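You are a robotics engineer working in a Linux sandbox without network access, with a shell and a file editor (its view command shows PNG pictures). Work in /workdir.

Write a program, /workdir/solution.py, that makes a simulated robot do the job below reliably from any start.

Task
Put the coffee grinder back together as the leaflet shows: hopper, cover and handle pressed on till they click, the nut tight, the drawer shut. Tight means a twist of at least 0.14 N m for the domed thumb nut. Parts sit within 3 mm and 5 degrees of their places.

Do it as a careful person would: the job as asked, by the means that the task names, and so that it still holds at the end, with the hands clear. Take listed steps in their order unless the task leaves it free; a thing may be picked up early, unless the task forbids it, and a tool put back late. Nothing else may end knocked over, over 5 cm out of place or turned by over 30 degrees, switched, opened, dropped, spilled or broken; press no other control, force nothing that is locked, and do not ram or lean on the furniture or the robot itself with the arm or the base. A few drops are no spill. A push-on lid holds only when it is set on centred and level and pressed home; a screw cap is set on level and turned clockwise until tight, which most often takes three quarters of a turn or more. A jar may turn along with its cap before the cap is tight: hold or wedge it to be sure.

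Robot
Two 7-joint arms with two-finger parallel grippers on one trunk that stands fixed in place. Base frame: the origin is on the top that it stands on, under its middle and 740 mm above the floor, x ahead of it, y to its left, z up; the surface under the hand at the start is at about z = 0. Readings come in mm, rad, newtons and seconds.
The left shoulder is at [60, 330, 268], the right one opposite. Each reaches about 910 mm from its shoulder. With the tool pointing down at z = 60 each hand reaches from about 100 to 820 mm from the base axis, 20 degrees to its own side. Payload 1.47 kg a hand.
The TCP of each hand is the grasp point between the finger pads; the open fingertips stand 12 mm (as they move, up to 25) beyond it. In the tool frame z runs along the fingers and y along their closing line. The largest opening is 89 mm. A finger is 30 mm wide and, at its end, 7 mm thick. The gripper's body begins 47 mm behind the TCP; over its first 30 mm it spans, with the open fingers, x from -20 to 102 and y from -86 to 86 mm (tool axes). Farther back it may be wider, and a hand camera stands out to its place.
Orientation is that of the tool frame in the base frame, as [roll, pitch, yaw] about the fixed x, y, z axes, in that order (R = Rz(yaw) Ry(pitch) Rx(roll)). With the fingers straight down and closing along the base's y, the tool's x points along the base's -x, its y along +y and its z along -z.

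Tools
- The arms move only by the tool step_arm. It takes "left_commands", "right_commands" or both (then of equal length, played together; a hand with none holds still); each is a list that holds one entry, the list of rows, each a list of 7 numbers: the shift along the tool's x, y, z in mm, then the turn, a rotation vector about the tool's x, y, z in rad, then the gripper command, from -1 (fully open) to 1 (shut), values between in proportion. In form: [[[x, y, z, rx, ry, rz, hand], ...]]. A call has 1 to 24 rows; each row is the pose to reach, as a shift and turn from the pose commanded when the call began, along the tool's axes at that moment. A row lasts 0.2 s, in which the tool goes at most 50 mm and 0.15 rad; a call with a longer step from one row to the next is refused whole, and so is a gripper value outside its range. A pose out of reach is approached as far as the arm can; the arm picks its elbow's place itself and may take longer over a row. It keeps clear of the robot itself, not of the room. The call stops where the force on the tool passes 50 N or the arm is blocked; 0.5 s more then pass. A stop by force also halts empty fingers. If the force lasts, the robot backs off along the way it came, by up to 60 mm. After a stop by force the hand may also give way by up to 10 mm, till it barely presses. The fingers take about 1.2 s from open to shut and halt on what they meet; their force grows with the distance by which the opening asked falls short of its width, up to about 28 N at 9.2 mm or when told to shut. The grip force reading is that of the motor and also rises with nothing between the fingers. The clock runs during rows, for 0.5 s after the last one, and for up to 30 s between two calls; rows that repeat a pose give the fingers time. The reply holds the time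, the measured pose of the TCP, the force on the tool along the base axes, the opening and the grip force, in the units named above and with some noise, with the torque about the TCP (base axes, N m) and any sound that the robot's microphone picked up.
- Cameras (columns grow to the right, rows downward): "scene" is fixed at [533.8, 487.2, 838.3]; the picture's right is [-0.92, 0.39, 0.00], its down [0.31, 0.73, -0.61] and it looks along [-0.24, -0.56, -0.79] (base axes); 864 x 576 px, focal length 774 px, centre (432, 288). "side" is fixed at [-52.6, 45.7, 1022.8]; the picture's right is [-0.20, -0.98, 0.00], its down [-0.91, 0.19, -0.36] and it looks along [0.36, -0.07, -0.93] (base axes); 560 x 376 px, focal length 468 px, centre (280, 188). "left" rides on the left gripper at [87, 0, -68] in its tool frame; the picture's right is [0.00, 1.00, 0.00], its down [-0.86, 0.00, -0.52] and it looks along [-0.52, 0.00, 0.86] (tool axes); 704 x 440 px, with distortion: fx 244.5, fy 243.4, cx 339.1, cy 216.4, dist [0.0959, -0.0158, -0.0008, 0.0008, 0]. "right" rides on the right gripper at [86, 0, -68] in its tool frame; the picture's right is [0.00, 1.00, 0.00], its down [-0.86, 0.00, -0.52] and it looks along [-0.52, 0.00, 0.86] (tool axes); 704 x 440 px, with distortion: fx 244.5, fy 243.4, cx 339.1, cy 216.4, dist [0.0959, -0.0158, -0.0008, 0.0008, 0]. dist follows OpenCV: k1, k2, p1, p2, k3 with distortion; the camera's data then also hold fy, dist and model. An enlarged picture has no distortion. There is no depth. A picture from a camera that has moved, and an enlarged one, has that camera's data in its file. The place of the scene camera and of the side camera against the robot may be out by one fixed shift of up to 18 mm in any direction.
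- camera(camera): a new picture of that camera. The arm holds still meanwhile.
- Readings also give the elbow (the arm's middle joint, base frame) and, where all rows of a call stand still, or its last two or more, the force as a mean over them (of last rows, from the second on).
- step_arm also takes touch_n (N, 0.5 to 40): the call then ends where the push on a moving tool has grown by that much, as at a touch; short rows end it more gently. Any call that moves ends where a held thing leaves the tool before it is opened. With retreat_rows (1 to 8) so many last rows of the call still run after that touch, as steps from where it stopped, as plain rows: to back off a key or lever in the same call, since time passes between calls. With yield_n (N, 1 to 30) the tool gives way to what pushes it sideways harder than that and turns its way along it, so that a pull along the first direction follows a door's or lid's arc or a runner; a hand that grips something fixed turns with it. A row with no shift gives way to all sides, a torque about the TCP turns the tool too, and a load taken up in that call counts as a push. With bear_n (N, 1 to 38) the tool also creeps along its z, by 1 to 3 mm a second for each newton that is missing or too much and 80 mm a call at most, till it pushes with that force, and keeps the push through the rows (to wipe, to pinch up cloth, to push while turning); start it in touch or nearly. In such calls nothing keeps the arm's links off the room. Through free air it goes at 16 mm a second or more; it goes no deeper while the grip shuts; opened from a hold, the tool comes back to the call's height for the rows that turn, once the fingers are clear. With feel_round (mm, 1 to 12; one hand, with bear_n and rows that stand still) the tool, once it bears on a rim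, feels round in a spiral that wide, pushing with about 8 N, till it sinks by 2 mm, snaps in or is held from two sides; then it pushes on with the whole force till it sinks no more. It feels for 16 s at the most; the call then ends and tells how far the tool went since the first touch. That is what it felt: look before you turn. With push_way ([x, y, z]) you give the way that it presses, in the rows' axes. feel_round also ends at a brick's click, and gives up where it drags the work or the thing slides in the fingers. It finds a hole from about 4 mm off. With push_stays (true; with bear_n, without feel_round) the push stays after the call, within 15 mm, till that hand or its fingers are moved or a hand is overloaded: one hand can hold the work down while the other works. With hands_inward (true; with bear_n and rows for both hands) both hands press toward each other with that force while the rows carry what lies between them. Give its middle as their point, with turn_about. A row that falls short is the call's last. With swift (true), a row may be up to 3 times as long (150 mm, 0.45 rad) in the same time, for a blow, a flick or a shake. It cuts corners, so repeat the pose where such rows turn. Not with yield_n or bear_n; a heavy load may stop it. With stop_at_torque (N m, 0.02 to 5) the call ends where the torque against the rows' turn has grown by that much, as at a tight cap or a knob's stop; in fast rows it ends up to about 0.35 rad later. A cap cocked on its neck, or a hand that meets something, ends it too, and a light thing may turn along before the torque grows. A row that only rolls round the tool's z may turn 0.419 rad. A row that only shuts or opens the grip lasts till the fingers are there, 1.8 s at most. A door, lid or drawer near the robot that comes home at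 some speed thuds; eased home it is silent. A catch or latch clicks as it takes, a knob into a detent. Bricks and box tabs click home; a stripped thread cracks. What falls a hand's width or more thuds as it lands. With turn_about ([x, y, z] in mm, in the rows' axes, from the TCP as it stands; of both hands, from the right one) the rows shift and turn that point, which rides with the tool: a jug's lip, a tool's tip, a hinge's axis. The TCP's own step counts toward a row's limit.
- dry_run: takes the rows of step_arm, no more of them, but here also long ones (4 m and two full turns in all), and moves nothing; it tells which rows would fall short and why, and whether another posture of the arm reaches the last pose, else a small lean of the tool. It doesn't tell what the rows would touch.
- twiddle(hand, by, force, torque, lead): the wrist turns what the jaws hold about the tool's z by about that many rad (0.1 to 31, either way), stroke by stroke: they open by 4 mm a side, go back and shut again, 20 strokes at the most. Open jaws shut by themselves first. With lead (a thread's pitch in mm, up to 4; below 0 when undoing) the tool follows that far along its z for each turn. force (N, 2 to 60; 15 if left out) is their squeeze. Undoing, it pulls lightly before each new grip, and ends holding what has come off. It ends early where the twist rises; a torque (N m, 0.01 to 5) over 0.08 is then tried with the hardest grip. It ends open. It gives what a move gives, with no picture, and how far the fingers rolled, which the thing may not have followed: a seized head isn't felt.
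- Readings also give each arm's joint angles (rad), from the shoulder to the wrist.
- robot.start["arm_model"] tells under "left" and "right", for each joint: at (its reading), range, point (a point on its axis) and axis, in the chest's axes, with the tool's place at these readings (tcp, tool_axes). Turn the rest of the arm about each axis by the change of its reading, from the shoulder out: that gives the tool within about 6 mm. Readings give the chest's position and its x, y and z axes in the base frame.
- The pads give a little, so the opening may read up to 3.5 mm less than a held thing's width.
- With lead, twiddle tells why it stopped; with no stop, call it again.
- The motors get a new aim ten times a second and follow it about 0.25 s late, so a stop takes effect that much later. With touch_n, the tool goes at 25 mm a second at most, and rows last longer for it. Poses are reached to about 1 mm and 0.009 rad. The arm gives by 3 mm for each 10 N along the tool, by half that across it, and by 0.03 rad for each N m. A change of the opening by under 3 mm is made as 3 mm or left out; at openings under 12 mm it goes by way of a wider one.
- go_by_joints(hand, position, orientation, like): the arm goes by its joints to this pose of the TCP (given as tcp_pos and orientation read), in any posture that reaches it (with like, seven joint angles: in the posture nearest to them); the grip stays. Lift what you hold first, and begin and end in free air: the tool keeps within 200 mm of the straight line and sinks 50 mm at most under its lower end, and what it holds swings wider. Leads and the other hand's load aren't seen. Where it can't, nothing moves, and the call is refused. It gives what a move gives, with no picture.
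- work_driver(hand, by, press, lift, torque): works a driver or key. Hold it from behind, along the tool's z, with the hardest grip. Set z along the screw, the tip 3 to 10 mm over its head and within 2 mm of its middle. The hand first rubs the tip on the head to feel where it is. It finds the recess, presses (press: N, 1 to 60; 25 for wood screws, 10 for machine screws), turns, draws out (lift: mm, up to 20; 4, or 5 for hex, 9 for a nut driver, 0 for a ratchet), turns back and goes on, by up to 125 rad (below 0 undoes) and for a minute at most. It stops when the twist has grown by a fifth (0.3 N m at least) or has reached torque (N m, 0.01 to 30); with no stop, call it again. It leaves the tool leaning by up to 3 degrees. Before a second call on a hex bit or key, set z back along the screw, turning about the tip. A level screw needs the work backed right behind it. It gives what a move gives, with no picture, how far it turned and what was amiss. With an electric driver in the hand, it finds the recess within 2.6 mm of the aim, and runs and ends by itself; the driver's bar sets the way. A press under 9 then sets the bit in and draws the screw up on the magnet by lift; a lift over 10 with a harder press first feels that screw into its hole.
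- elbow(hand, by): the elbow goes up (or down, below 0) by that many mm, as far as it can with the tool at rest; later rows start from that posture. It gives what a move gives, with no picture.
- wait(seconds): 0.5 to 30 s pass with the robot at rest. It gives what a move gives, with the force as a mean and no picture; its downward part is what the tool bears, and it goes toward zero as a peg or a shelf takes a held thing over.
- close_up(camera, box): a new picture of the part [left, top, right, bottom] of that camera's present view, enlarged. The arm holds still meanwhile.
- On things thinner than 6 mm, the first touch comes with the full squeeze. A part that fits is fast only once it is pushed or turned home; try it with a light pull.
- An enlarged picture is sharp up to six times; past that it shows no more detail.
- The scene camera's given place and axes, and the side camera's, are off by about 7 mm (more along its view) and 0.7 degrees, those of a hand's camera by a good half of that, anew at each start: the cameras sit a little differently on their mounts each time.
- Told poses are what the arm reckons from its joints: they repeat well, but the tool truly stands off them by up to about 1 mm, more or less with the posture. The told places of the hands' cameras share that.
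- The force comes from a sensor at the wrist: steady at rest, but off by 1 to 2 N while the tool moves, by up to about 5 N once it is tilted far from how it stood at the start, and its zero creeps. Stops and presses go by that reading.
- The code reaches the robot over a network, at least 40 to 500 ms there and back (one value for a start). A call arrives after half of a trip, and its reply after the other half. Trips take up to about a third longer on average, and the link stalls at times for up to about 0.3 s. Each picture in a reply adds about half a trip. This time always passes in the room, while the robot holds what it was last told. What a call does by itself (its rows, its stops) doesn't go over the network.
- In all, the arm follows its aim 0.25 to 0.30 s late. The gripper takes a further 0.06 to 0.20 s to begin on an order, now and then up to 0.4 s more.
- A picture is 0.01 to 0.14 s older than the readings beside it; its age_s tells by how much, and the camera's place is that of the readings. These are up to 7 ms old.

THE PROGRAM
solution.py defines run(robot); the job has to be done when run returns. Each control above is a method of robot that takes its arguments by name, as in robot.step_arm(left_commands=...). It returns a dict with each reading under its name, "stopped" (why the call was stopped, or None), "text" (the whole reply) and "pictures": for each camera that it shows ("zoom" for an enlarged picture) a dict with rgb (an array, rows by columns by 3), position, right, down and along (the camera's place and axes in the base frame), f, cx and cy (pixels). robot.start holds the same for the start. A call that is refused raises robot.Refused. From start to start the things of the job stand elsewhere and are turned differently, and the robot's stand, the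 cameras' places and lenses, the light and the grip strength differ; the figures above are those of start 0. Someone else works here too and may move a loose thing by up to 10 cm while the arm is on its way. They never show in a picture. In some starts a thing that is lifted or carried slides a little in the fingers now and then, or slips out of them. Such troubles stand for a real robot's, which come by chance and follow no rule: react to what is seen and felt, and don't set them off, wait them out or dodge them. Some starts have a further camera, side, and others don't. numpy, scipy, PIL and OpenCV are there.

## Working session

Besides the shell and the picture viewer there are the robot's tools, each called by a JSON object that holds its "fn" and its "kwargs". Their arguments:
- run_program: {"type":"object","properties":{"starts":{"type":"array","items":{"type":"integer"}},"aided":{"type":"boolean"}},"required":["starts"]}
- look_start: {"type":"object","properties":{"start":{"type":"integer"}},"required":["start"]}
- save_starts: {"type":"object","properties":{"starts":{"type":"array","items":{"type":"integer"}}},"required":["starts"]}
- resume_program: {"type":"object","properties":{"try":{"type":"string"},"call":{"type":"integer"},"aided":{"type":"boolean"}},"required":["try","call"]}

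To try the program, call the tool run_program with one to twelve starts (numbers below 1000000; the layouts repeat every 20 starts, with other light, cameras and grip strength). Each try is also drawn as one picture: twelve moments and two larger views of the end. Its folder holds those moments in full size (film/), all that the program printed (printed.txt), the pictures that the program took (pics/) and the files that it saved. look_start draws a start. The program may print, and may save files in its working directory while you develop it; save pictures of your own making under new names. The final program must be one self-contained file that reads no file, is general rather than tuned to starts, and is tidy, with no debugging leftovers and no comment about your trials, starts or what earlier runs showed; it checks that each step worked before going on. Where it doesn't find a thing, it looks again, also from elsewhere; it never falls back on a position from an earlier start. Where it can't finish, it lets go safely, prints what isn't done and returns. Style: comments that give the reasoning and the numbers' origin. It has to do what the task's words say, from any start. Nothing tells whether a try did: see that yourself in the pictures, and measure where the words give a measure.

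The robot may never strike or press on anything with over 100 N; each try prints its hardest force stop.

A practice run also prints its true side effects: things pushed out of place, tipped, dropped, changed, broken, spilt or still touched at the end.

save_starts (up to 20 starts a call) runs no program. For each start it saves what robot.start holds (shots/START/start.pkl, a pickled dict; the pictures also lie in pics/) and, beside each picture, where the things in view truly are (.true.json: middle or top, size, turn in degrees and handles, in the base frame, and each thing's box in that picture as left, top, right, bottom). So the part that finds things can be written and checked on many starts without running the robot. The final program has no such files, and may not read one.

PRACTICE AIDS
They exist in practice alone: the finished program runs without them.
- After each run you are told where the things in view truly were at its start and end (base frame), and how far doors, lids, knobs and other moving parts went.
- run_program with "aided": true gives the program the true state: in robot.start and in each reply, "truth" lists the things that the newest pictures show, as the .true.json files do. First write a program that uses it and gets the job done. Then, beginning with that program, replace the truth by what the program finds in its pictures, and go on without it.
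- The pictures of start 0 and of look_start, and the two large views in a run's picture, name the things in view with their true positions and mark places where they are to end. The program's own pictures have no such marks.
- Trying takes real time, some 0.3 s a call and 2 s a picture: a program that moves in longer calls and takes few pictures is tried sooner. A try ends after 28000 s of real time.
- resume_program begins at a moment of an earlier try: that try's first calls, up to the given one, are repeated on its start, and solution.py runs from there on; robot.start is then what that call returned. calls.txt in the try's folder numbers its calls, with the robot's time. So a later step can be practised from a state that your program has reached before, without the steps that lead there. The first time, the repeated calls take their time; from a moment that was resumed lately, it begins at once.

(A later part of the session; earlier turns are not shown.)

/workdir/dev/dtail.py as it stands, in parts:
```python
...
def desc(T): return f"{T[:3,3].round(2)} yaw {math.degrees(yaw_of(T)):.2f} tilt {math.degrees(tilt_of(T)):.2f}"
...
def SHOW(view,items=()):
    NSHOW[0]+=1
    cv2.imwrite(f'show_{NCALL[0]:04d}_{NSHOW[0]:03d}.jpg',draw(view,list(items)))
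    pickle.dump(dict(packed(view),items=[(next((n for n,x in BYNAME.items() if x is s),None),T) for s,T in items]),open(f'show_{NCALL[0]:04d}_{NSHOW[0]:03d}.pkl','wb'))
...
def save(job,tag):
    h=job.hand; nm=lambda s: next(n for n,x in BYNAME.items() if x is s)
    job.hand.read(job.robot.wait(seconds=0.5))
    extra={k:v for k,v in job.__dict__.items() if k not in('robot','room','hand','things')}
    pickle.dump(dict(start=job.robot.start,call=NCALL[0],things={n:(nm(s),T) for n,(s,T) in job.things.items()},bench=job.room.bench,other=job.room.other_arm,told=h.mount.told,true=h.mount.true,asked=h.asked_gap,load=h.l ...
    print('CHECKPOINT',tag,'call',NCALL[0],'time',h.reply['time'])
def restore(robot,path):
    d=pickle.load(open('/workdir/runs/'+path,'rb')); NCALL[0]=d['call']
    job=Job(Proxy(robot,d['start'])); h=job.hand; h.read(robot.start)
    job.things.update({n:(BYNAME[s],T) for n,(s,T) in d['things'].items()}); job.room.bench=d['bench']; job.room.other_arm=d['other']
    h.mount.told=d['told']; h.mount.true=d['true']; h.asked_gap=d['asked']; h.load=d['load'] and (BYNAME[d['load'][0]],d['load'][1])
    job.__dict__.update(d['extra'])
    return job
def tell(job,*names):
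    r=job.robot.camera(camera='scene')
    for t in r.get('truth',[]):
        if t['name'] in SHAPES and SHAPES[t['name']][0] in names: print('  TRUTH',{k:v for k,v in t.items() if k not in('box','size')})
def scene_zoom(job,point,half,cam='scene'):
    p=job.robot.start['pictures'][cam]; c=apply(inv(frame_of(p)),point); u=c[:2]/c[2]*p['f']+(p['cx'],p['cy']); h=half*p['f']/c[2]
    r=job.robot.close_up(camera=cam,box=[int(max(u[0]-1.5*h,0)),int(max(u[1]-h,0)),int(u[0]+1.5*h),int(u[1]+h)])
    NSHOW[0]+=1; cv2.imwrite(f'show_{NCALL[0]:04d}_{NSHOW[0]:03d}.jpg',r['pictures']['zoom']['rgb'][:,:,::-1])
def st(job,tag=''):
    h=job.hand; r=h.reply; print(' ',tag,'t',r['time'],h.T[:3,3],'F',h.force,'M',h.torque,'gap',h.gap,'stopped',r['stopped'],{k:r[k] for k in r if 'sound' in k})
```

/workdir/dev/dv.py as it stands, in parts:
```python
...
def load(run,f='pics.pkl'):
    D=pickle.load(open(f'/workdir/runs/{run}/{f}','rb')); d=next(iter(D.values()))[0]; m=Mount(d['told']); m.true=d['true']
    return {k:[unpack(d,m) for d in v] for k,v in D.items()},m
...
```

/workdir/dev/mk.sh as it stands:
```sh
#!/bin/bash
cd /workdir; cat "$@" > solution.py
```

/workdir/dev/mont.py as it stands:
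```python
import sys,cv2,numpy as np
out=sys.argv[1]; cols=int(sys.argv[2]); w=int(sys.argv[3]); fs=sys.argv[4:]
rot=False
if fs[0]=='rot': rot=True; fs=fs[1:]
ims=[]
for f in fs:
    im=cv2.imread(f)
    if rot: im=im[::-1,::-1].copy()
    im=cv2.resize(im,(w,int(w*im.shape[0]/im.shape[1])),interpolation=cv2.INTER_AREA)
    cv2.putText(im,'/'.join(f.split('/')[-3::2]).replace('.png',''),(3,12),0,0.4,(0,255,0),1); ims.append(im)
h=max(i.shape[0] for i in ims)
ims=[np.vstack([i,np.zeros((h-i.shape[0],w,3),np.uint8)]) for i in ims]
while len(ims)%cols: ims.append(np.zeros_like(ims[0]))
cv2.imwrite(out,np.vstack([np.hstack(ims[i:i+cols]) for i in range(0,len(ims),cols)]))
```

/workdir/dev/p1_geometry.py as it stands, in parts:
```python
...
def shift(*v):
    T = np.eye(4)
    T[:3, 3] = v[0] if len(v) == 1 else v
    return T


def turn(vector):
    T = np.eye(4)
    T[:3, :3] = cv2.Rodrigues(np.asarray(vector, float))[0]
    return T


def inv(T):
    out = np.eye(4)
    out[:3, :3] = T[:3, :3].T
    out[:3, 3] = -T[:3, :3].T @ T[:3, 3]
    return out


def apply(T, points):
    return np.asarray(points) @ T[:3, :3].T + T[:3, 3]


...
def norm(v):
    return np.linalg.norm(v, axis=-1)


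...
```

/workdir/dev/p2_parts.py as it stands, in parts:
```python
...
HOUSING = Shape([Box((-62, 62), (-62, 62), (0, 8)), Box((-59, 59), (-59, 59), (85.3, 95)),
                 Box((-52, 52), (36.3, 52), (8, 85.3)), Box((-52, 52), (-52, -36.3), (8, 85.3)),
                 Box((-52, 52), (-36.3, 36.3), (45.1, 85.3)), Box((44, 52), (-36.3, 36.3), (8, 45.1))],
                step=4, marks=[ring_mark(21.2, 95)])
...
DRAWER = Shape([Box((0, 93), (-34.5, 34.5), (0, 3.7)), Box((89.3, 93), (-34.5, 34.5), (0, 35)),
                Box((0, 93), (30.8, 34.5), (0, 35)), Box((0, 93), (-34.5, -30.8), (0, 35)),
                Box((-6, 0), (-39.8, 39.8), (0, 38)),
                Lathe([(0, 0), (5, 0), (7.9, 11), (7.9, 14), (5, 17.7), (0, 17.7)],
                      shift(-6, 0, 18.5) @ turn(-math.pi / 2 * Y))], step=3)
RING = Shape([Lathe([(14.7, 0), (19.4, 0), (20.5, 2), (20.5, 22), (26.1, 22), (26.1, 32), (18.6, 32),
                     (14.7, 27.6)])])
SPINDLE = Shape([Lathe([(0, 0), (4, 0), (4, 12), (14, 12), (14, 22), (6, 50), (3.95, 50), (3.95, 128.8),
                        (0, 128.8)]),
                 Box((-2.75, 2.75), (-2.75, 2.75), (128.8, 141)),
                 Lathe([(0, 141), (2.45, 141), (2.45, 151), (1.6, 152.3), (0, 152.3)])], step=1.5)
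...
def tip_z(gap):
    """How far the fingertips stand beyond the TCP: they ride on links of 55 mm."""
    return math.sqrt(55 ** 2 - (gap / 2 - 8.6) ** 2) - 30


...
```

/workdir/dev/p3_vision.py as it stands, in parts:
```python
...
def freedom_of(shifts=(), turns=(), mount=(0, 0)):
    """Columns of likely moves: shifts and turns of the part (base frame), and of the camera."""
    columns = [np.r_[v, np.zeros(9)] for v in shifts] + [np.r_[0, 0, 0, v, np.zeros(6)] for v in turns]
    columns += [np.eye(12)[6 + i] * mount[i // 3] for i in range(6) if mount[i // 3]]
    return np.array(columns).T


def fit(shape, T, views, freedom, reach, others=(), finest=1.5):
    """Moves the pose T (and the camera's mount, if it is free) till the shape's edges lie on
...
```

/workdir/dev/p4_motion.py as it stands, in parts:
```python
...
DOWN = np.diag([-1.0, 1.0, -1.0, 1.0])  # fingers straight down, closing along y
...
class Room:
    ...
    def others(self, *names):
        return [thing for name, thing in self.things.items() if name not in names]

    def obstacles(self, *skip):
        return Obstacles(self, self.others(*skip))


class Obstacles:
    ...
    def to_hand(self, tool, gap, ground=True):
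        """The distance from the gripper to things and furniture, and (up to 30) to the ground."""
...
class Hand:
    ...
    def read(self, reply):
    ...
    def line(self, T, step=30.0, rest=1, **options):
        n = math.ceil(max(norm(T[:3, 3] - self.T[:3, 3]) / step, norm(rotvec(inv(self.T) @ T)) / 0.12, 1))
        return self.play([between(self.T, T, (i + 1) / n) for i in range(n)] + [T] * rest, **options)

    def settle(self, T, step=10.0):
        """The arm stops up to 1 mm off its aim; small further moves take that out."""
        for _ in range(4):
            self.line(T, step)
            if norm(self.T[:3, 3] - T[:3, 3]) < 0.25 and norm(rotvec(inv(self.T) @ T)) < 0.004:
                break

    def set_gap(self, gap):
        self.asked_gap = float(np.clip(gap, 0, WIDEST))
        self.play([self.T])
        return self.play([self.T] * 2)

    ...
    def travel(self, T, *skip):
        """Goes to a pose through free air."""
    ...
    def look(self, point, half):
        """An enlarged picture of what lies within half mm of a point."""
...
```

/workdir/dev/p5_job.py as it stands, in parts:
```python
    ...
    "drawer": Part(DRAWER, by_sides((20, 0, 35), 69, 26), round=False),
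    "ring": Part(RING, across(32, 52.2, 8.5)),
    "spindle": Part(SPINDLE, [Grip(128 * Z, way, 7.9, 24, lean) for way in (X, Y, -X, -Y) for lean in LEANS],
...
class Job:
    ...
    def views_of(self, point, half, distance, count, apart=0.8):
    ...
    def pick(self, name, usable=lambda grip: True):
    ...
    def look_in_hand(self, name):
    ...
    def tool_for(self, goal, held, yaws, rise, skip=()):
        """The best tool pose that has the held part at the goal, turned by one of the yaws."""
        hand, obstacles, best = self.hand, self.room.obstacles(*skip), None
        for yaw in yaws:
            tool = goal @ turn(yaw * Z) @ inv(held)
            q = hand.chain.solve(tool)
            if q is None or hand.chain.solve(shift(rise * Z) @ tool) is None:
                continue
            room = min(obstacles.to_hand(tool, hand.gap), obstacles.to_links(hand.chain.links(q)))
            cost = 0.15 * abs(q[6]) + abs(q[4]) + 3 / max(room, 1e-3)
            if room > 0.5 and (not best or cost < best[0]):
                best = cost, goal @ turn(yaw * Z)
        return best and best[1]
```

{"fn": "run_program", "kwargs": {"starts": [6], "aided": true}}

```text
start 6: the program ran to its end; ended at 69 s after 48 calls; force stops 0; side effects: none; picture: runs/008_start6/film.png
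truly, at the start (base frame, mm): grounds drawer middle [256.0, -319.0, 29.0], turned 98.0 degrees; burr ring middle [173.0, 72.0, 26.0], turned 12.0 degrees; burr spindle middle [425.0, -230.0, 86.0], turned -90.0 degrees; knurled collar middle [425.0, -300.0, 20.0], turned -90.0 degrees; fibre washer middle [365.0, -300.0, 20.0], turned -90.0 degrees; grinder crank middle [397.0, -364.0, 12.0], turned -169.0 degrees; bean hopper middle [425.0, 26.0, 32.0], turned 165.0 degrees; hopper cover middle [293.0, 65.0, 29.0], turned -90.0 degrees; domed thumb nut middle [370.0, -230.0, 20.0], turned -90.0 degrees; crank handle middle [236.0, 163.0, 17.0], turned 17.0 degrees; grinder housing middle [370.0, -105.0, 58.0], turned -90.0 degrees; blue hand towel middle [158.0, -537.0, 585.0], its own corners [[285.0, -536.0, 433.0], [48.0, -529.0, 444.0], [23.0, -540.0, 456.0], [293.0, -547.0, 461.0]], 6% lying open; coffee grinder leaflet middle [586.0, -257.0, 133.0], turned -91.0 degrees; coffee grinder work board middle [315.0, -105.0, 21.0], turned -90.0 degrees
truly, at the end (base frame, mm): grounds drawer middle [295.0, -105.0, 38.0], turned -90.0 degrees; burr ring middle [173.0, 72.0, 26.0], turned 12.0 degrees; burr spindle middle [425.0, -230.0, 86.0], turned -90.0 degrees; knurled collar middle [425.0, -300.0, 20.0], turned -90.0 degrees; fibre washer middle [365.0, -300.0, 20.0], turned -90.0 degrees; grinder crank middle [397.0, -364.0, 12.0], turned -169.0 degrees; bean hopper middle [425.0, 26.0, 32.0], turned 165.0 degrees; hopper cover middle [293.0, 65.0, 29.0], turned -90.0 degrees; domed thumb nut middle [370.0, -230.0, 20.0], turned -90.0 degrees; crank handle middle [236.0, 163.0, 17.0], turned 17.0 degrees; coffee grinder work board middle [315.0,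 -105.0, 21.0], turned -90.0 degrees; grinder housing middle [371.0, -105.0, 58.0], turned -90.0 degrees; blue hand towel middle [158.0, -537.0, 585.0], its own corners [[285.0, -536.0, 433.0], [48.0, -529.0, 444.0], [23.0, -540.0, 456.0], [293.0, -547.0, 461.0]], 6% lying open; coffee grinder leaflet middle [586.0, -257.0, 133.0], turned -91.0 degrees; hive floor middle [351.0, -5.0, -281.0], turned -90.0 degrees
housing [ 369.98 -103.91   11.13] yaw 0.25 tilt 0.00 0.3363127335717395 [[ 1.     0.007  0.006 -2.23 ]
 [-0.007  1.    -0.002 -3.474]
 [-0.006  0.002  1.    -1.386]
 [ 0.     0.     0.     1.   ]]
  cal t 19.9 [439.  -64.6 170.8] F [-0.4  0.4 -0.2] M [-0.03 -0.04  0.03] gap 88.8 stopped None {}
CHECKPOINT cal call 16 time 22.1
drawer seen [ 289.96 -312.64   10.  ] yaw -171.97 tilt 0.00 0.31 lean 0
gap 69.9 [-0.4  1.   1.3]
lifted 69.9 [-0.1  0.5 -0.2]
drawer in hand [ 0.2  -0.71 -0.56] [ 1.09  1.8  -0.33] 0.13
   t 39.4 [ 270.  -315.8   87.5] F [-0.1  0.5 -0.2] M [-0.08 -0.02  0.01] gap 69.9 stopped None {}
CHECKPOINT drawerheld call 33 time 40.7
drawer in hand [ 0.12  2.11 -0.05] [-1.08 -0.    0.29] 0.21
  front t 61.3 [ 231.9 -105.5   48.6] F [ 0.1  0.6 -0.5] M [-0.08  0.01  0.01] gap 69.9 stopped None {}
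in to -56
  in t 64.4 [ 281.8 -103.9   48.8] F [ 0.2  1.2 -2.3] M [-0.02  0.02  0.05] gap 69.9 stopped None {}
time: 64.4
left_tcp_pos: [281.8, -103.9, 48.8]
left_orientation: [-3.14, 0.031, -3.14]
left_ft_force: [0.2, 1.2, -2.3]
left_torque: [-0.02, 0.02, 0.05]
left_finger_gap: 69.9
left_grip_force: 27.2
left_joint angles: [0.925, 0.339, 0.182, 2.185, -0.152, 0.613, -1.92]
left_elbow: [140.1, 207.9, 527.1]
right_tcp_pos: [279.9, -280.2, 619.8]
right_orientation: [3.141, 0.0, 3.141]
right_ft_force: [-0.2, 0.2, -0.2]
right_torque: [-0.03, -0.02, -0.01]
right_finger_gap: 88.8
right_grip_force: 0.1
right_joint angles: [-1.058, -0.414, 0.569, 1.0, 0.354, 2.466, 2.894]
right_elbow: [46.9, -249.1, 554.1]
left joints allow a turn about the tool's z of: [1.745, -5.76]
chest position: [-0.1, -0.1, 267.9]
chest axes: [[1.0, 0.0, 0.0], [0.0, 1.0, 0.0], [0.0, 0.0, 1.0]]
  TRUTH {'name': 'grounds drawer', 'centre': [295.0, -105.0, 38.0], 'yaw': -90.0, 'tilt': 6, 'foot_top_z': [13.0, 62.0]}
  TRUTH {'name': 'grinder housing', 'centre': [371.0, -105.0, 58.0], 'yaw': -90.0, 'tilt': 0, 'foot_top_z': [10.0, 105.0]}
CHECKPOINT drawerhalf call 48 time 69.2
```

```bash
cd /workdir; cat > dev/sh.sh <<'E'
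#!/bin/bash
# montage of the show_ pictures of a run: sh.sh run cols width [glob]
cd /workdir; r=$(ls -d runs/$1* | head -1); python3 dev/mont.py v/a.png ${2:-3} ${3:-500} $r/show_${4:-}*.jpg
E
chmod +x dev/sh.sh; sed -i "s#'/'.join(f.split('/')\[-3::2\]).replace('.png','')#f.split('/')[-1][:-4]#" dev/mont.py; dev/sh.sh 008; cut -c1-110 runs/008_start6/calls.txt | sed -n '1,50p'
```

```text
1 2.4 s step_arm
2 4.3 s go_by_joints
3 4.4 s close_up
4 6.2 s go_by_joints
5 6.3 s close_up
6 8.4 s go_by_joints
7 8.5 s close_up
8 10.8 s go_by_joints
9 12.7 s go_by_joints
10 12.8 s close_up
11 15.6 s go_by_joints
12 18.1 s go_by_joints
13 18.1 s close_up
14 19.9 s go_by_joints
15 20.0 s close_up
16 22.1 s wait
17 23.7 s go_by_joints
18 24.9 s go_by_joints
19 26.1 s go_by_joints
20 27.1 s go_by_joints
21 27.9 s step_arm
22 29.0 s step_arm
23 29.1 s close_up
24 30.3 s step_arm
25 31.5 s step_arm
26 32.5 s step_arm
27 33.6 s step_arm
28 34.6 s step_arm
29 36.6 s step_arm
30 37.6 s step_arm
31 39.4 s step_arm
32 39.5 s close_up
33 40.7 s wait
34 52.6 s go_by_joints
35 55.3 s go_by_joints
36 56.5 s go_by_joints
37 56.6 s close_up
38 58.2 s step_arm
39 59.2 s step_arm
40 60.3 s step_arm
41 61.3 s step_arm
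42 61.4 s close_up
43 64.4 s step_arm
44 65.7 s step_arm
45 66.7 s step_arm
46 67.9 s step_arm
47 68.0 s camera
48 69.2 s wait
```

View /workdir/v/a.png

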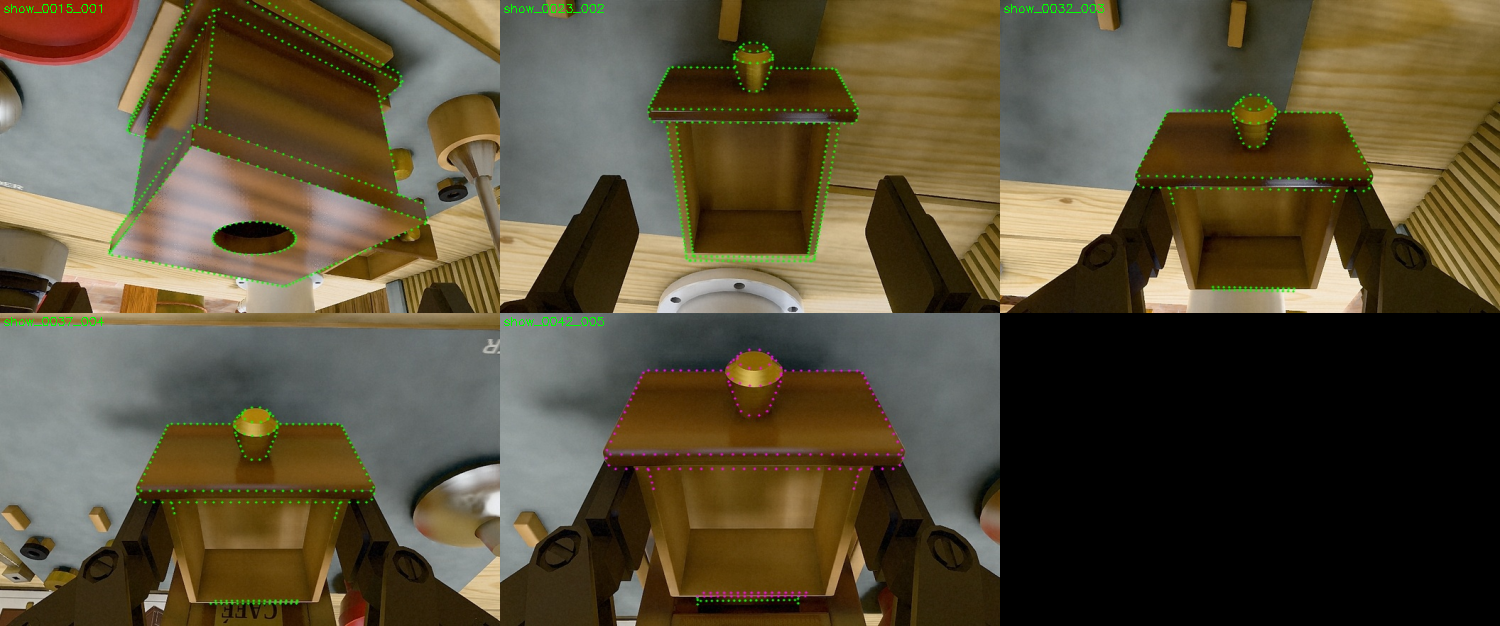

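```bash
cd /workdir; cat > dev/e6.py <<'E'
YAWS=np.arange(24)*math.pi/12
def run(robot):
    job=restore(robot,'008_start6/ck_drawerhalf.pkl'); hand=job.hand
    H=job.things['housing'][1]
    push=lambda x: H@shift(x,0,30)@DOWN@turn(0.25*Y)@shift(15,0,-tip_z(30))
    print(push(-120))
    hand.travel(shift(0,0,40)@push(-140)); hand.set_gap(30)
    hand.line(push(-135))
    hand.line(push(-50),8,touch_n=6); st(job,'pushed'); print(apply(inv(H)@hand.T,(-15,0,tip_z(30))), hand.reply['text'][-300:])
    hand.line(shift(-25,0,0)@hand.T); hand.line(shift(0,0,50)@hand.T)
    job.things['drawer']=DRAWER,H@shift(-52,0,8)
    tell(job,'drawer','housing')
    H,s=fit(HOUSING,H,job.views_of(apply(H,(0,0,70)),80,200,2),freedom_of([X,Y,0.5*Z],[0.01*Z]),4,job.room.others('housing')); print('housing',desc(H),s); job.things['housing']=HOUSING,H
    save(job,'drawer')
    job.pick('ring'); st(job)
    goal=job.tool_for(H@shift(0,0,73),hand.load[1],YAWS,60)
    hand.travel(shift(0,0,45)@goal@inv(hand.load[1]))
    job.look_in_hand('ring')
    tool=goal@inv(hand.load[1])
    hand.settle(shift(0,0,26)@tool); scene_zoom(job,apply(H,(0,0,105)),40)
    hand.line(shift(0,0,-3)@tool,3,touch_n=5); st(job,'ring down'); print((inv(H)@hand.T@hand.load[1])[:3,3], hand.reply['text'][-200:])
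    hand.set_gap(66); hand.load=None; job.things['ring']=RING,goal
    hand.line(shift(0,0,40)@hand.T); tell(job,'ring','housing')
    save(job,'ring')
    job.pick('spindle'); st(job)
    hand.line(shift(0,0,20)@hand.T)
    scene_zoom(job,apply(hand.T@hand.load[1],(0,0,25)),40)
    goal=job.tool_for(H@shift(0,0,53),hand.load[1],YAWS[::6],80)
    hand.travel(shift(0,0,75)@goal@inv(hand.load[1]))
    job.look_in_hand('spindle')
    tool=goal@inv(hand.load[1])
    hand.settle(shift(0,0,56)@tool); scene_zoom(job,apply(H,(0,0,125)),40)
    SHOW(hand.look(apply(H,(0,0,115)),30),[(SPINDLE,hand.T@hand.load[1]),job.things['ring']])
    save(job,'spindleover')
    hand.line(shift(0,0,-10)@tool,3,touch_n=5); st(job,'spindle down'); print((inv(H)@hand.T@hand.load[1])[:3,3], hand.reply['text'][-200:])
    tell(job,'spindle','ring')
    S=hand.T@hand.load[1]
    hand.set_gap(24); hand.load=None; job.things['spindle']=SPINDLE,S
    hand.line(shift(0,0,70)@hand.T); tell(job,'spindle','ring','housing')
    scene_zoom(job,apply(H,(0,0,150)),80)
    save(job,'spindle')
E
dev/mk.sh dev/p[1-5]_*.py dev/dtail.py dev/e6.py
```

```text
(no output)
```

{"fn": "resume_program", "kwargs": {"try": "008_start6", "call": 48, "aided": true}}

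```text
start 6: the program crashed; ended at 105 s after 27 calls; force stops 0; side effects: box grinder burr is still touched; picture: runs/009_start6/film.png
truly, at the start (base frame, mm): grounds drawer middle [256.0, -319.0, 29.0], turned 98.0 degrees; burr ring middle [173.0, 72.0, 26.0], turned 12.0 degrees; burr spindle middle [425.0, -230.0, 86.0], turned -90.0 degrees; knurled collar middle [425.0, -300.0, 20.0], turned -90.0 degrees; fibre washer middle [365.0, -300.0, 20.0], turned -90.0 degrees; grinder crank middle [397.0, -364.0, 12.0], turned -169.0 degrees; bean hopper middle [425.0, 26.0, 32.0], turned 165.0 degrees; hopper cover middle [293.0, 65.0, 29.0], turned -90.0 degrees; domed thumb nut middle [370.0, -230.0, 20.0], turned -90.0 degrees; crank handle middle [236.0, 163.0, 17.0], turned 17.0 degrees; grinder housing middle [370.0, -105.0, 58.0], turned -90.0 degrees; blue hand towel middle [158.0, -537.0, 585.0], its own corners [[285.0, -536.0, 433.0], [48.0, -529.0, 444.0], [23.0, -540.0, 456.0], [293.0, -547.0, 461.0]], 6% lying open; coffee grinder leaflet middle [586.0, -257.0, 133.0], turned -91.0 degrees; coffee grinder work board middle [315.0, -105.0, 21.0], turned -90.0 degrees
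truly, at the end (base frame, mm): grounds drawer middle [342.0, -105.0, 39.0], turned -90.0 degrees; burr ring middle [173.0, 73.0, 76.0], turned 12.0 degrees; burr spindle middle [425.0, -230.0, 86.0], turned -90.0 degrees; knurled collar middle [425.0, -300.0, 20.0], turned -90.0 degrees; fibre washer middle [365.0, -300.0, 20.0], turned -90.0 degrees; grinder crank middle [397.0, -364.0, 12.0], turned -169.0 degrees; bean hopper middle [425.0, 26.0, 32.0], turned 165.0 degrees; hopper cover middle [293.0, 65.0, 29.0], turned -90.0 degrees; domed thumb nut middle [370.0, -230.0, 20.0], turned -90.0 degrees; crank handle middle [236.0, 163.0, 17.0], turned 17.0 degrees; coffee grinder work board middle [315.0, -105.0, 21.0], turned -90.0 degrees; grinder housing middle [371.0, -105.0, 58.0], turned -90.0 degrees; blue hand towel middle [158.0, -537.0, 585.0], its own corners [[285.0, -536.0, 433.0], [48.0, -529.0, 444.0], [23.0, -540.0, 456.0], [293.0, -547.0, 461.0]], 6% lying open; little blue t-shirt middle [436.0, 383.0, 35.0], its own corners (two of the hem, then the upper outer ends) [[361.0, 385.0, 2.0], [427.0, 390.0, 1.0], [489.0, 292.0, 1.0], [378.0, 465.0, 1.0]], the middle of its top edge [525.0, 360.0, 2.0], 21% lying open
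[[  -0.969   -0.004   -0.247  241.545]
 [  -0.004    1.      -0.001 -104.462]
 [   0.247    0.      -0.969   68.706]
 [   0.       0.       0.       1.   ]]
  pushed t 78.2 [ 287.6 -105.    69.4] F [-1.3  0.2  0.8] M [-0.01 -0.08 -0.02] gap 30.0 stopped stopped in row 10 (left hand): the force on the tool changed by as much as was asked; the commanded pose now lies on the row's line, as far along as the tool got {}
[-73.892  -0.711  30.711]  about the tool's z of: [0.873, -5.76]
chest position: [-0.1, -0.1, 267.9]
chest axes: [[1.0, 0.0, 0.0], [0.0, 1.0, 0.0], [0.0, 0.0, 1.0]]
stopped in row 10 (left hand): the force on the tool changed by as much as was asked; the commanded pose now lies on the row's line, as far along as the tool got
  TRUTH {'name': 'grounds drawer', 'centre': [342.0, -105.0, 39.0], 'yaw': -90.0, 'tilt': 0, 'foot_top_z': [20.0, 58.0]}
  TRUTH {'name': 'grinder housing', 'centre': [371.0, -105.0, 58.0], 'yaw': -90.0, 'tilt': 0, 'foot_top_z': [10.0, 105.0]}
housing [ 370.81 -104.04   11.42] yaw 0.19 tilt 0.00 0.37116366736166495
CHECKPOINT drawer call 62 time 87.2
ring seen [172.03  73.73  10.  ] yaw 12.00 tilt 0.00 0.5 lean 0
gap 51.6 [0.1 0.8 0.4]
lifted 51.6 [-0.4  0.4 -2.2]
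ring in hand [ 0.69 -0.61  1.17] [-0.4  -0.1   0.07] 0.53
   t 105.0 [171.8  73.8 105.5] F [-0.4  0.4 -2.2] M [-0.06 -0.06  0.  ] gap 51.6 stopped None {}
Traceback (most recent call last):
  File "solution.py", line 1045, in run
    hand.travel(shift(0,0,45)@goal@inv(hand.load[1]))
                ~~~~~~~~~~~~~^~~~~
ValueError: matmul: Input operand 1 does not have enough dimensions (has 0, gufunc core with signature (n?,k),(k,m?)->(n?,m?) requires 1)
```

```bash
cd /workdir; cat > dev/e7.py <<'E'
def run(robot):
    job=restore(robot,'009_start6/ck_drawer.pkl'); hand=job.hand
    H=job.things['housing'][1]
    vs=job.views_of(apply(H,(-65,0,25)),50,170,3)
    D,s=fit(DRAWER,H@shift(-63,0,10),vs,freedom_of([3*X,Y,Z],[0.01*Y,0.01*Z]),6,job.room.others('drawer')); print('drawer',desc(inv(H)@D),s); job.things['drawer']=DRAWER,D
    for v in vs: SHOW(v,[(DRAWER,D),(HOUSING,H)])
    push=lambda x: H@shift(x,0,30)@DOWN@turn(0.25*Y)@shift(15,0,-tip_z(30))
    hand.travel(shift(0,0,40)@push(-100)); hand.set_gap(30)
    hand.line(push(-90))
    for x in range(-76,-52,2):
        hand.line(push(x),touch_n=25); st(job,f'push {x}'); print(apply(inv(H)@hand.T,(-15,0,tip_z(30))), hand.reply['text'].split('0.0, 1.0]]')[-1])
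        if norm(hand.force)>20: break
    hand.line(shift(-25,0,0)@hand.T); hand.line(shift(0,0,50)@hand.T)
    tell(job,'drawer','housing')
    vs=job.views_of(apply(H,(-65,0,25)),50,170,2)
    D,s=fit(DRAWER,H@shift(-53,0,10),vs,freedom_of([3*X,Y,Z],[0.01*Y,0.01*Z]),6,job.room.others('drawer')); print('drawer',desc(inv(H)@D),s); job.things['drawer']=DRAWER,D
    for v in vs: SHOW(v,[(DRAWER,D),(HOUSING,H)])
    save(job,'drawer')
E
dev/mk.sh dev/p[1-5]_*.py dev/dtail.py dev/e7.py
```

```text
(no output)
```

{"fn": "resume_program", "kwargs": {"try": "009_start6", "call": 62, "aided": true}}

```text
start 6: the program ran to its end; ended at 137 s after 39 calls; force stops 0; side effects: none; picture: runs/010_start6/film.png
truly, at the start (base frame, mm): grounds drawer middle [256.0, -319.0, 29.0], turned 98.0 degrees; burr ring middle [173.0, 72.0, 26.0], turned 12.0 degrees; burr spindle middle [425.0, -230.0, 86.0], turned -90.0 degrees; knurled collar middle [425.0, -300.0, 20.0], turned -90.0 degrees; fibre washer middle [365.0, -300.0, 20.0], turned -90.0 degrees; grinder crank middle [397.0, -364.0, 12.0], turned -169.0 degrees; bean hopper middle [425.0, 26.0, 32.0], turned 165.0 degrees; hopper cover middle [293.0, 65.0, 29.0], turned -90.0 degrees; domed thumb nut middle [370.0, -230.0, 20.0], turned -90.0 degrees; crank handle middle [236.0, 163.0, 17.0], turned 17.0 degrees; grinder housing middle [370.0, -105.0, 58.0], turned -90.0 degrees; blue hand towel middle [158.0, -537.0, 585.0], its own corners [[285.0, -536.0, 433.0], [48.0, -529.0, 444.0], [23.0, -540.0, 456.0], [293.0, -547.0, 461.0]], 6% lying open; coffee grinder leaflet middle [586.0, -257.0, 133.0], turned -91.0 degrees; coffee grinder work board middle [315.0, -105.0, 21.0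], turned -90.0 degrees
truly, at the end (base frame, mm): grounds drawer middle [360.0, -105.0, 39.0], turned -90.0 degrees; burr ring middle [188.0, 71.0, 26.0], turned 12.0 degrees; burr spindle middle [445.0, -228.0, 86.0], turned -90.0 degrees; knurled collar middle [443.0, -299.0, 20.0], turned -90.0 degrees; fibre washer middle [383.0, -300.0, 20.0], turned -90.0 degrees; grinder crank middle [397.0, -364.0, 12.0], turned -169.0 degrees; bean hopper middle [441.0, 27.0, 32.0], turned 166.0 degrees; hopper cover middle [309.0, 65.0, 29.0], turned -90.0 degrees; domed thumb nut middle [388.0, -230.0, 20.0], turned -90.0 degrees; crank handle middle [236.0, 163.0, 17.0], turned 17.0 degrees; grinder housing middle [388.0, -105.0, 58.0], turned -90.0 degrees; coffee grinder work board middle [332.0, -105.0, 21.0], turned -90.0 degrees; blue hand towel middle [158.0, -537.0, 585.0], its own corners [[285.0, -536.0, 433.0], [48.0, -529.0, 444.0], [23.0, -540.0, 456.0], [293.0, -547.0, 461.0]], 6% lying open; coffee grinder leaflet middle [586.0, -257.0, 133.0], turned -91.0 degrees
drawer [-64.42  -0.13   9.18] yaw 0.54 tilt 0.33 0.18113662787104554
  push -76 t 111.5 [ 286.2 -105.    68.8] F [-0.2  0.3  0. ] M [-0.05 -0.03  0.01] gap 30.0 stopped None {}
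[-76.173  -0.565  29.807] 
  push -74 t 112.5 [ 287.3 -104.2   69. ] F [-2.5  0.1 -0.3] M [-0.03 -0.12 -0.03] gap 30.0 stopped None {}
[-75.07    0.039  30.007] 
  push -72 t 113.5 [ 288.2 -104.5   69.7] F [-7.2  1.3  2.5] M [-0.05 -0.33 -0.02] gap 30.0 stopped None {}
[-74.007  -0.317  30.758] 
  push -70 t 114.6 [ 289.3 -104.9   70.7] F [-12.3   3.2   6.9] M [-0.17 -0.65  0.14] gap 30.0 stopped None {}
[-72.963  -0.583  31.741] 
  push -68 t 115.6 [ 297.1 -105.1   68.7] F [-7.4 -0.1  3.9] M [-0.08 -0.43  0.05] gap 30.0 stopped None {}
[-65.274  -0.716  29.707] 
  push -66 t 116.7 [ 296.9 -104.1   68.5] F [-6.3 -1.6  3.4] M [ 0.06 -0.35  0.06] gap 30.0 stopped None {}
[-65.498   0.105  29.498] 
  push -64 t 117.7 [ 297.4 -104.2   68.9] F [-7.7 -0.6  2.9] M [ 0.01 -0.37  0.08] gap 30.0 stopped None {}
[-64.998   0.1    29.898] 
  push -62 t 118.7 [ 298.2 -104.2   69.6] F [-12.9   2.5   6.3] M [ 0.02 -0.68  0.16] gap 30.0 stopped None {}
[-64.115   0.09   30.624] 
  push -60 t 120.0 [ 304.8 -104.    68.4] F [-1.2  0.3  0.6] M [-0.04 -0.1  -0.01] gap 30.0 stopped stopped in row 2 (left hand): the force on the tool changed by as much as was asked; the commanded pose now lies on the row's line, as far along as the tool got {}
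[-57.405   0.24   29.458] 
stopped in row 2 (left hand): the force on the tool changed by as much as was asked; the commanded pose now lies on the row's line, as far along as the tool got
  push -58 t 121.2 [ 304.5 -104.2   69.3] F [-0.4  0.2 -0.1] M [-0.03 -0.06  0.01] gap 30.0 stopped None {}
[-57.76    0.041  30.341] 
  push -56 t 122.2 [ 304.1 -104.9   69. ] F [-3.2  1.   2.1] M [-0.01 -0.22  0.09] gap 30.0 stopped None {}
[-58.328  -0.668  29.99 ] 
  push -54 t 123.2 [ 304.8 -104.7   69.6] F [-9.3  1.4  4. ] M [ 0.01 -0.48  0.23] gap 30.4 stopped None {}
[-57.489  -0.452  30.632] 
  TRUTH {'name': 'grounds drawer', 'centre': [360.0, -105.0, 39.0], 'yaw': -90.0, 'tilt': 0, 'foot_top_z': [20.0, 58.0]}
  TRUTH {'name': 'grinder housing', 'centre': [388.0, -105.0, 58.0], 'yaw': -90.0, 'tilt': 0, 'foot_top_z': [10.0, 105.0]}
drawer [-50.63  -3.54   8.27] yaw 0.40 tilt 0.56 0.11425205929573182
CHECKPOINT drawer call 101 time 136.5
```

```bash
cd /workdir; dev/sh.sh 010 3 520
```

```text
(no output)
```

View /workdir/v/a.png

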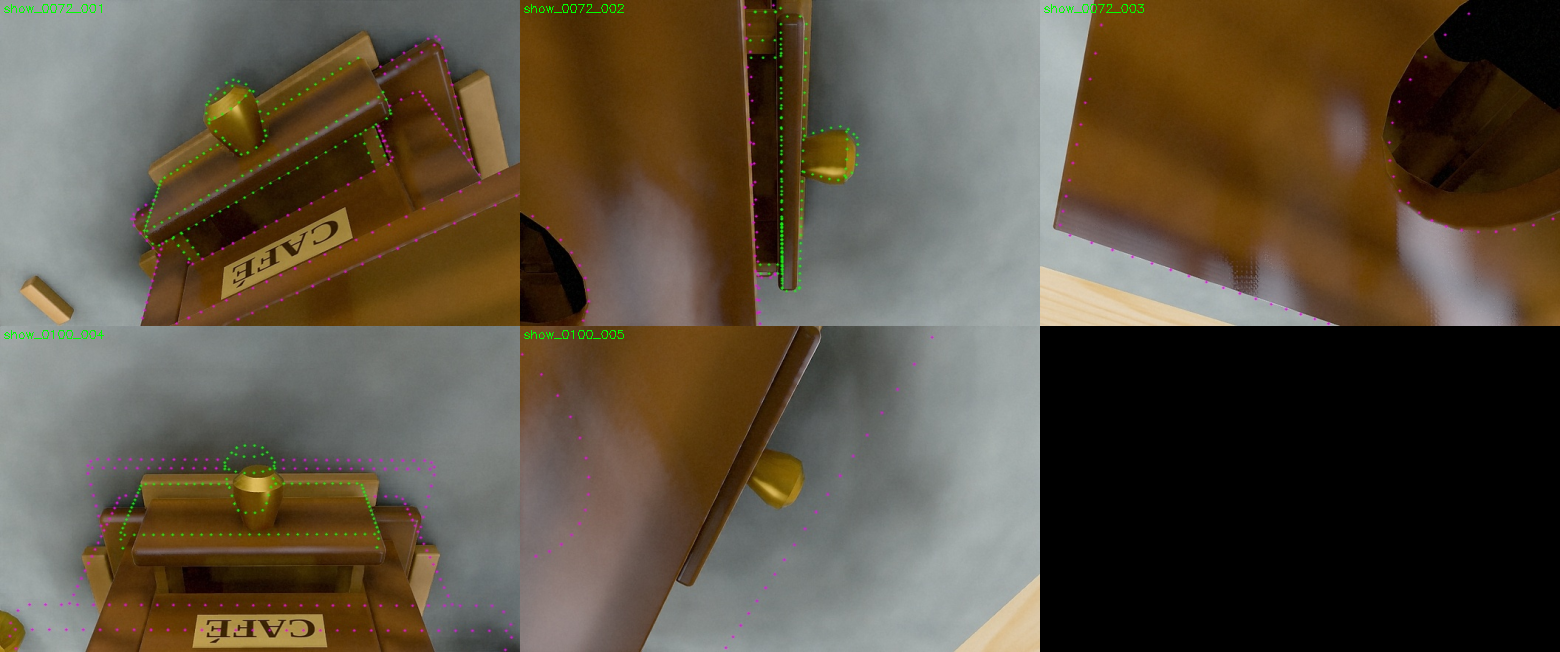

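```bash
cd /workdir; sed -i 's/across(32, 52.2, 8.5)/across(32, 52.2, 7.5)/; s/if room > 0.5 and (not best/if room > -1 and (not best/; s/3 \/ max(room, 1e-3)/3 \/ (room + 2)/' dev/p5_job.py
python3 - <<'E'
s=open('/workdir/dev/e6.py').read()
a=s.index("    job=restore"); b=s.index("    H,s=fit(HOUSING")
s=s[:a]+'''    job=restore(robot,'009_start6/ck_drawer.pkl'); hand=job.hand
    H=job.things['housing'][1]
    push=lambda x: H@shift(x,0,28)@DOWN@turn(-0.25*Y)@shift(15,0,-tip_z(30))
    print('room',job.room.obstacles('drawer').to_hand(push(-56),30))
    hand.travel(shift(0,0,40)@push(-100)); hand.set_gap(30)
    hand.line(push(-90))
    hand.line(push(-54),4,touch_n=5); st(job,'pushed'); print(apply(inv(H)@hand.T,(-15,0,tip_z(30))), hand.reply['text'].split('0.0, 1.0]]')[-1])
    hand.line(shift(-25,0,0)@hand.T); hand.line(shift(0,0,50)@hand.T)
    job.things['drawer']=DRAWER,H@shift(-52,0,10)
    tell(job,'drawer','housing')
'''+s[b:]
open('/workdir/dev/e6.py','w').write(s)
E
dev/mk.sh dev/p[1-5]_*.py dev/dtail.py dev/e6.py
cat >> dev/dtail.py <<'E'
def said(job): return job.hand.reply['text'].split('chest axes')[-1].split('\n',1)[-1][:400] if '\n' in job.hand.reply['text'].split('chest axes')[-1] else ''
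E
```

```text
(no output)
```

{"fn": "resume_program", "kwargs": {"try": "009_start6", "call": 62, "aided": true}}

```text
start 6: the program ran to its end; ended at 174 s after 78 calls; force stops 0; side effects: none; picture: runs/011_start6/film.png
truly, at the start (base frame, mm): grounds drawer middle [256.0, -319.0, 29.0], turned 98.0 degrees; burr ring middle [173.0, 72.0, 26.0], turned 12.0 degrees; burr spindle middle [425.0, -230.0, 86.0], turned -90.0 degrees; knurled collar middle [425.0, -300.0, 20.0], turned -90.0 degrees; fibre washer middle [365.0, -300.0, 20.0], turned -90.0 degrees; grinder crank middle [397.0, -364.0, 12.0], turned -169.0 degrees; bean hopper middle [425.0, 26.0, 32.0], turned 165.0 degrees; hopper cover middle [293.0, 65.0, 29.0], turned -90.0 degrees; domed thumb nut middle [370.0, -230.0, 20.0], turned -90.0 degrees; crank handle middle [236.0, 163.0, 17.0], turned 17.0 degrees; grinder housing middle [370.0, -105.0, 58.0], turned -90.0 degrees; blue hand towel middle [158.0, -537.0, 585.0], its own corners [[285.0, -536.0, 433.0], [48.0, -529.0, 444.0], [23.0, -540.0, 456.0], [293.0, -547.0, 461.0]], 6% lying open; coffee grinder leaflet middle [586.0, -257.0, 133.0], turned -91.0 degrees; coffee grinder work board middle [315.0, -105.0, 21.0], turned -90.0 degrees
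truly, at the end (base frame, mm): grounds drawer middle [354.0, -105.0, 39.0], turned -90.0 degrees; burr ring middle [370.0, -106.0, 99.0], turned 2.0 degrees; burr spindle middle [372.0, -110.0, 139.0], turned -88.0 degrees; knurled collar middle [425.0, -300.0, 20.0], turned -90.0 degrees; fibre washer middle [365.0, -300.0, 20.0], turned -90.0 degrees; grinder crank middle [397.0, -364.0, 12.0], turned -169.0 degrees; bean hopper middle [425.0, 26.0, 32.0], turned 165.0 degrees; hopper cover middle [293.0, 65.0, 29.0], turned -90.0 degrees; domed thumb nut middle [370.0, -230.0, 20.0], turned -90.0 degrees; crank handle middle [236.0, 163.0, 17.0], turned 17.0 degrees; grinder housing middle [371.0, -105.0, 58.0], turned -90.0 degrees; coffee grinder work board middle [315.0, -105.0, 21.0], turned -90.0 degrees; blue hand towel middle [158.0, -537.0, 585.0], its own corners [[285.0, -536.0, 433.0], [48.0, -529.0, 444.0], [23.0, -540.0, 456.0], [293.0, -547.0, 461.0]], 6% lying open; coffee grinder leaflet middle [586.0, -257.0, 133.0], turned -91.0 degrees
  0.1 -2.1]
ring in hand [ 1.01 -0.02  2.  ] [-0.4  -0.15 -0.16] 0.54
   t 123.0 [172.5  74.  106.7] F [-0.2  0.1 -2.1] M [-0.02 -0.03  0.  ] gap 51.6 stopped None {}
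ring in hand [-1.24  0.65 -0.82] [-2.7  -1.58 -0.17] 0.12
  ring down t 134.3 [ 371.4 -106.   138. ] F [-0.8  0.6 -2. ] M [-0.05 -0.03  0.  ] gap 51.2 stopped stopped in row 8 (left hand): the force on the tool changed by as much as was asked; the commanded pose now lies on the row's line, as far along as the tool got {}
[-0.394  0.291 81.251] 0.0], [0.0, 1.0, 0.0], [0.0, 0.0, 1.0]]
stopped in row 8 (left hand): the force on the tool changed by as much as was asked; the commanded pose now lies on the row's line, as far along as the tool got
  TRUTH {'name': 'burr ring', 'centre': [372.0, -106.0, 99.0], 'yaw': 0.0, 'tilt': 0, 'foot_top_z': [83.0, 115.0]}
  TRUTH {'name': 'grinder housing', 'centre': [371.0, -105.0, 58.0], 'yaw': -90.0, 'tilt': 0, 'foot_top_z': [10.0, 105.0]}
CHECKPOINT ring call 107 time 139.1
spindle seen [ 425.07 -228.04    9.85] yaw -91.32 tilt 0.00 0.33 lean 0
gap 8.1 [0.4 0.5 0.1]
lifted 8.1 [-0.2  0.6 -1.4]
spindle in hand [-0.54 -0.28  0.16] [-0.84 -0.44 -0.05] 0.22
   t 153.8 [ 424.8 -228.1  188.7] F [-0.2  0.6 -1.4] M [-0.09 -0.04  0.01] gap 8.1 stopped None {}
spindle in hand [-1.25  0.14  0.78] [ 0.69  1.69 -0.17] 0.19
CHECKPOINT spindleover call 132 time 163.9
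  spindle down t 169.0 [ 371.1 -105.7  191.4] F [-0.1 -0.2 -0.4] M [-0.05 -0.09  0.01] gap 8.1 stopped stopped in row 23 (left hand): the force on the tool changed by as much as was asked; the commanded pose now lies on the row's line, as far along as the tool got {}
[ 0.084 -1.116 52.429] .0], [0.0, 1.0, 0.0], [0.0, 0.0, 1.0]]
stopped in row 23 (left hand): the force on the tool changed by as much as was asked; the commanded pose now lies on the row's line, as far along as the tool got
  TRUTH {'name': 'burr ring', 'centre': [370.0, -106.0, 99.0], 'yaw': 2.0, 'tilt': 0, 'foot_top_z': [83.0, 115.0]}
  TRUTH {'name': 'burr spindle', 'centre': [371.0, -107.0, 139.0], 'yaw': -88.0, 'tilt': 1, 'foot_top_z': [63.0, 215.0]}
  TRUTH {'name': 'burr ring', 'centre': [370.0, -106.0, 99.0], 'yaw': 2.0, 'tilt': 0, 'foot_top_z': [83.0, 115.0]}
  TRUTH {'name': 'burr spindle', 'centre': [372.0, -110.0, 139.0], 'yaw': -88.0, 'tilt': 4, 'foot_top_z': [62.0, 216.0]}
  TRUTH {'name': 'grinder housing', 'centre': [371.0, -105.0, 58.0], 'yaw': -90.0, 'tilt': 0, 'foot_top_z': [10.0, 105.0]}
CHECKPOINT spindle call 140 time 174.4
```

```bash
cd /workdir; dev/sh.sh 011 4 400
```

```text
(no output)
```

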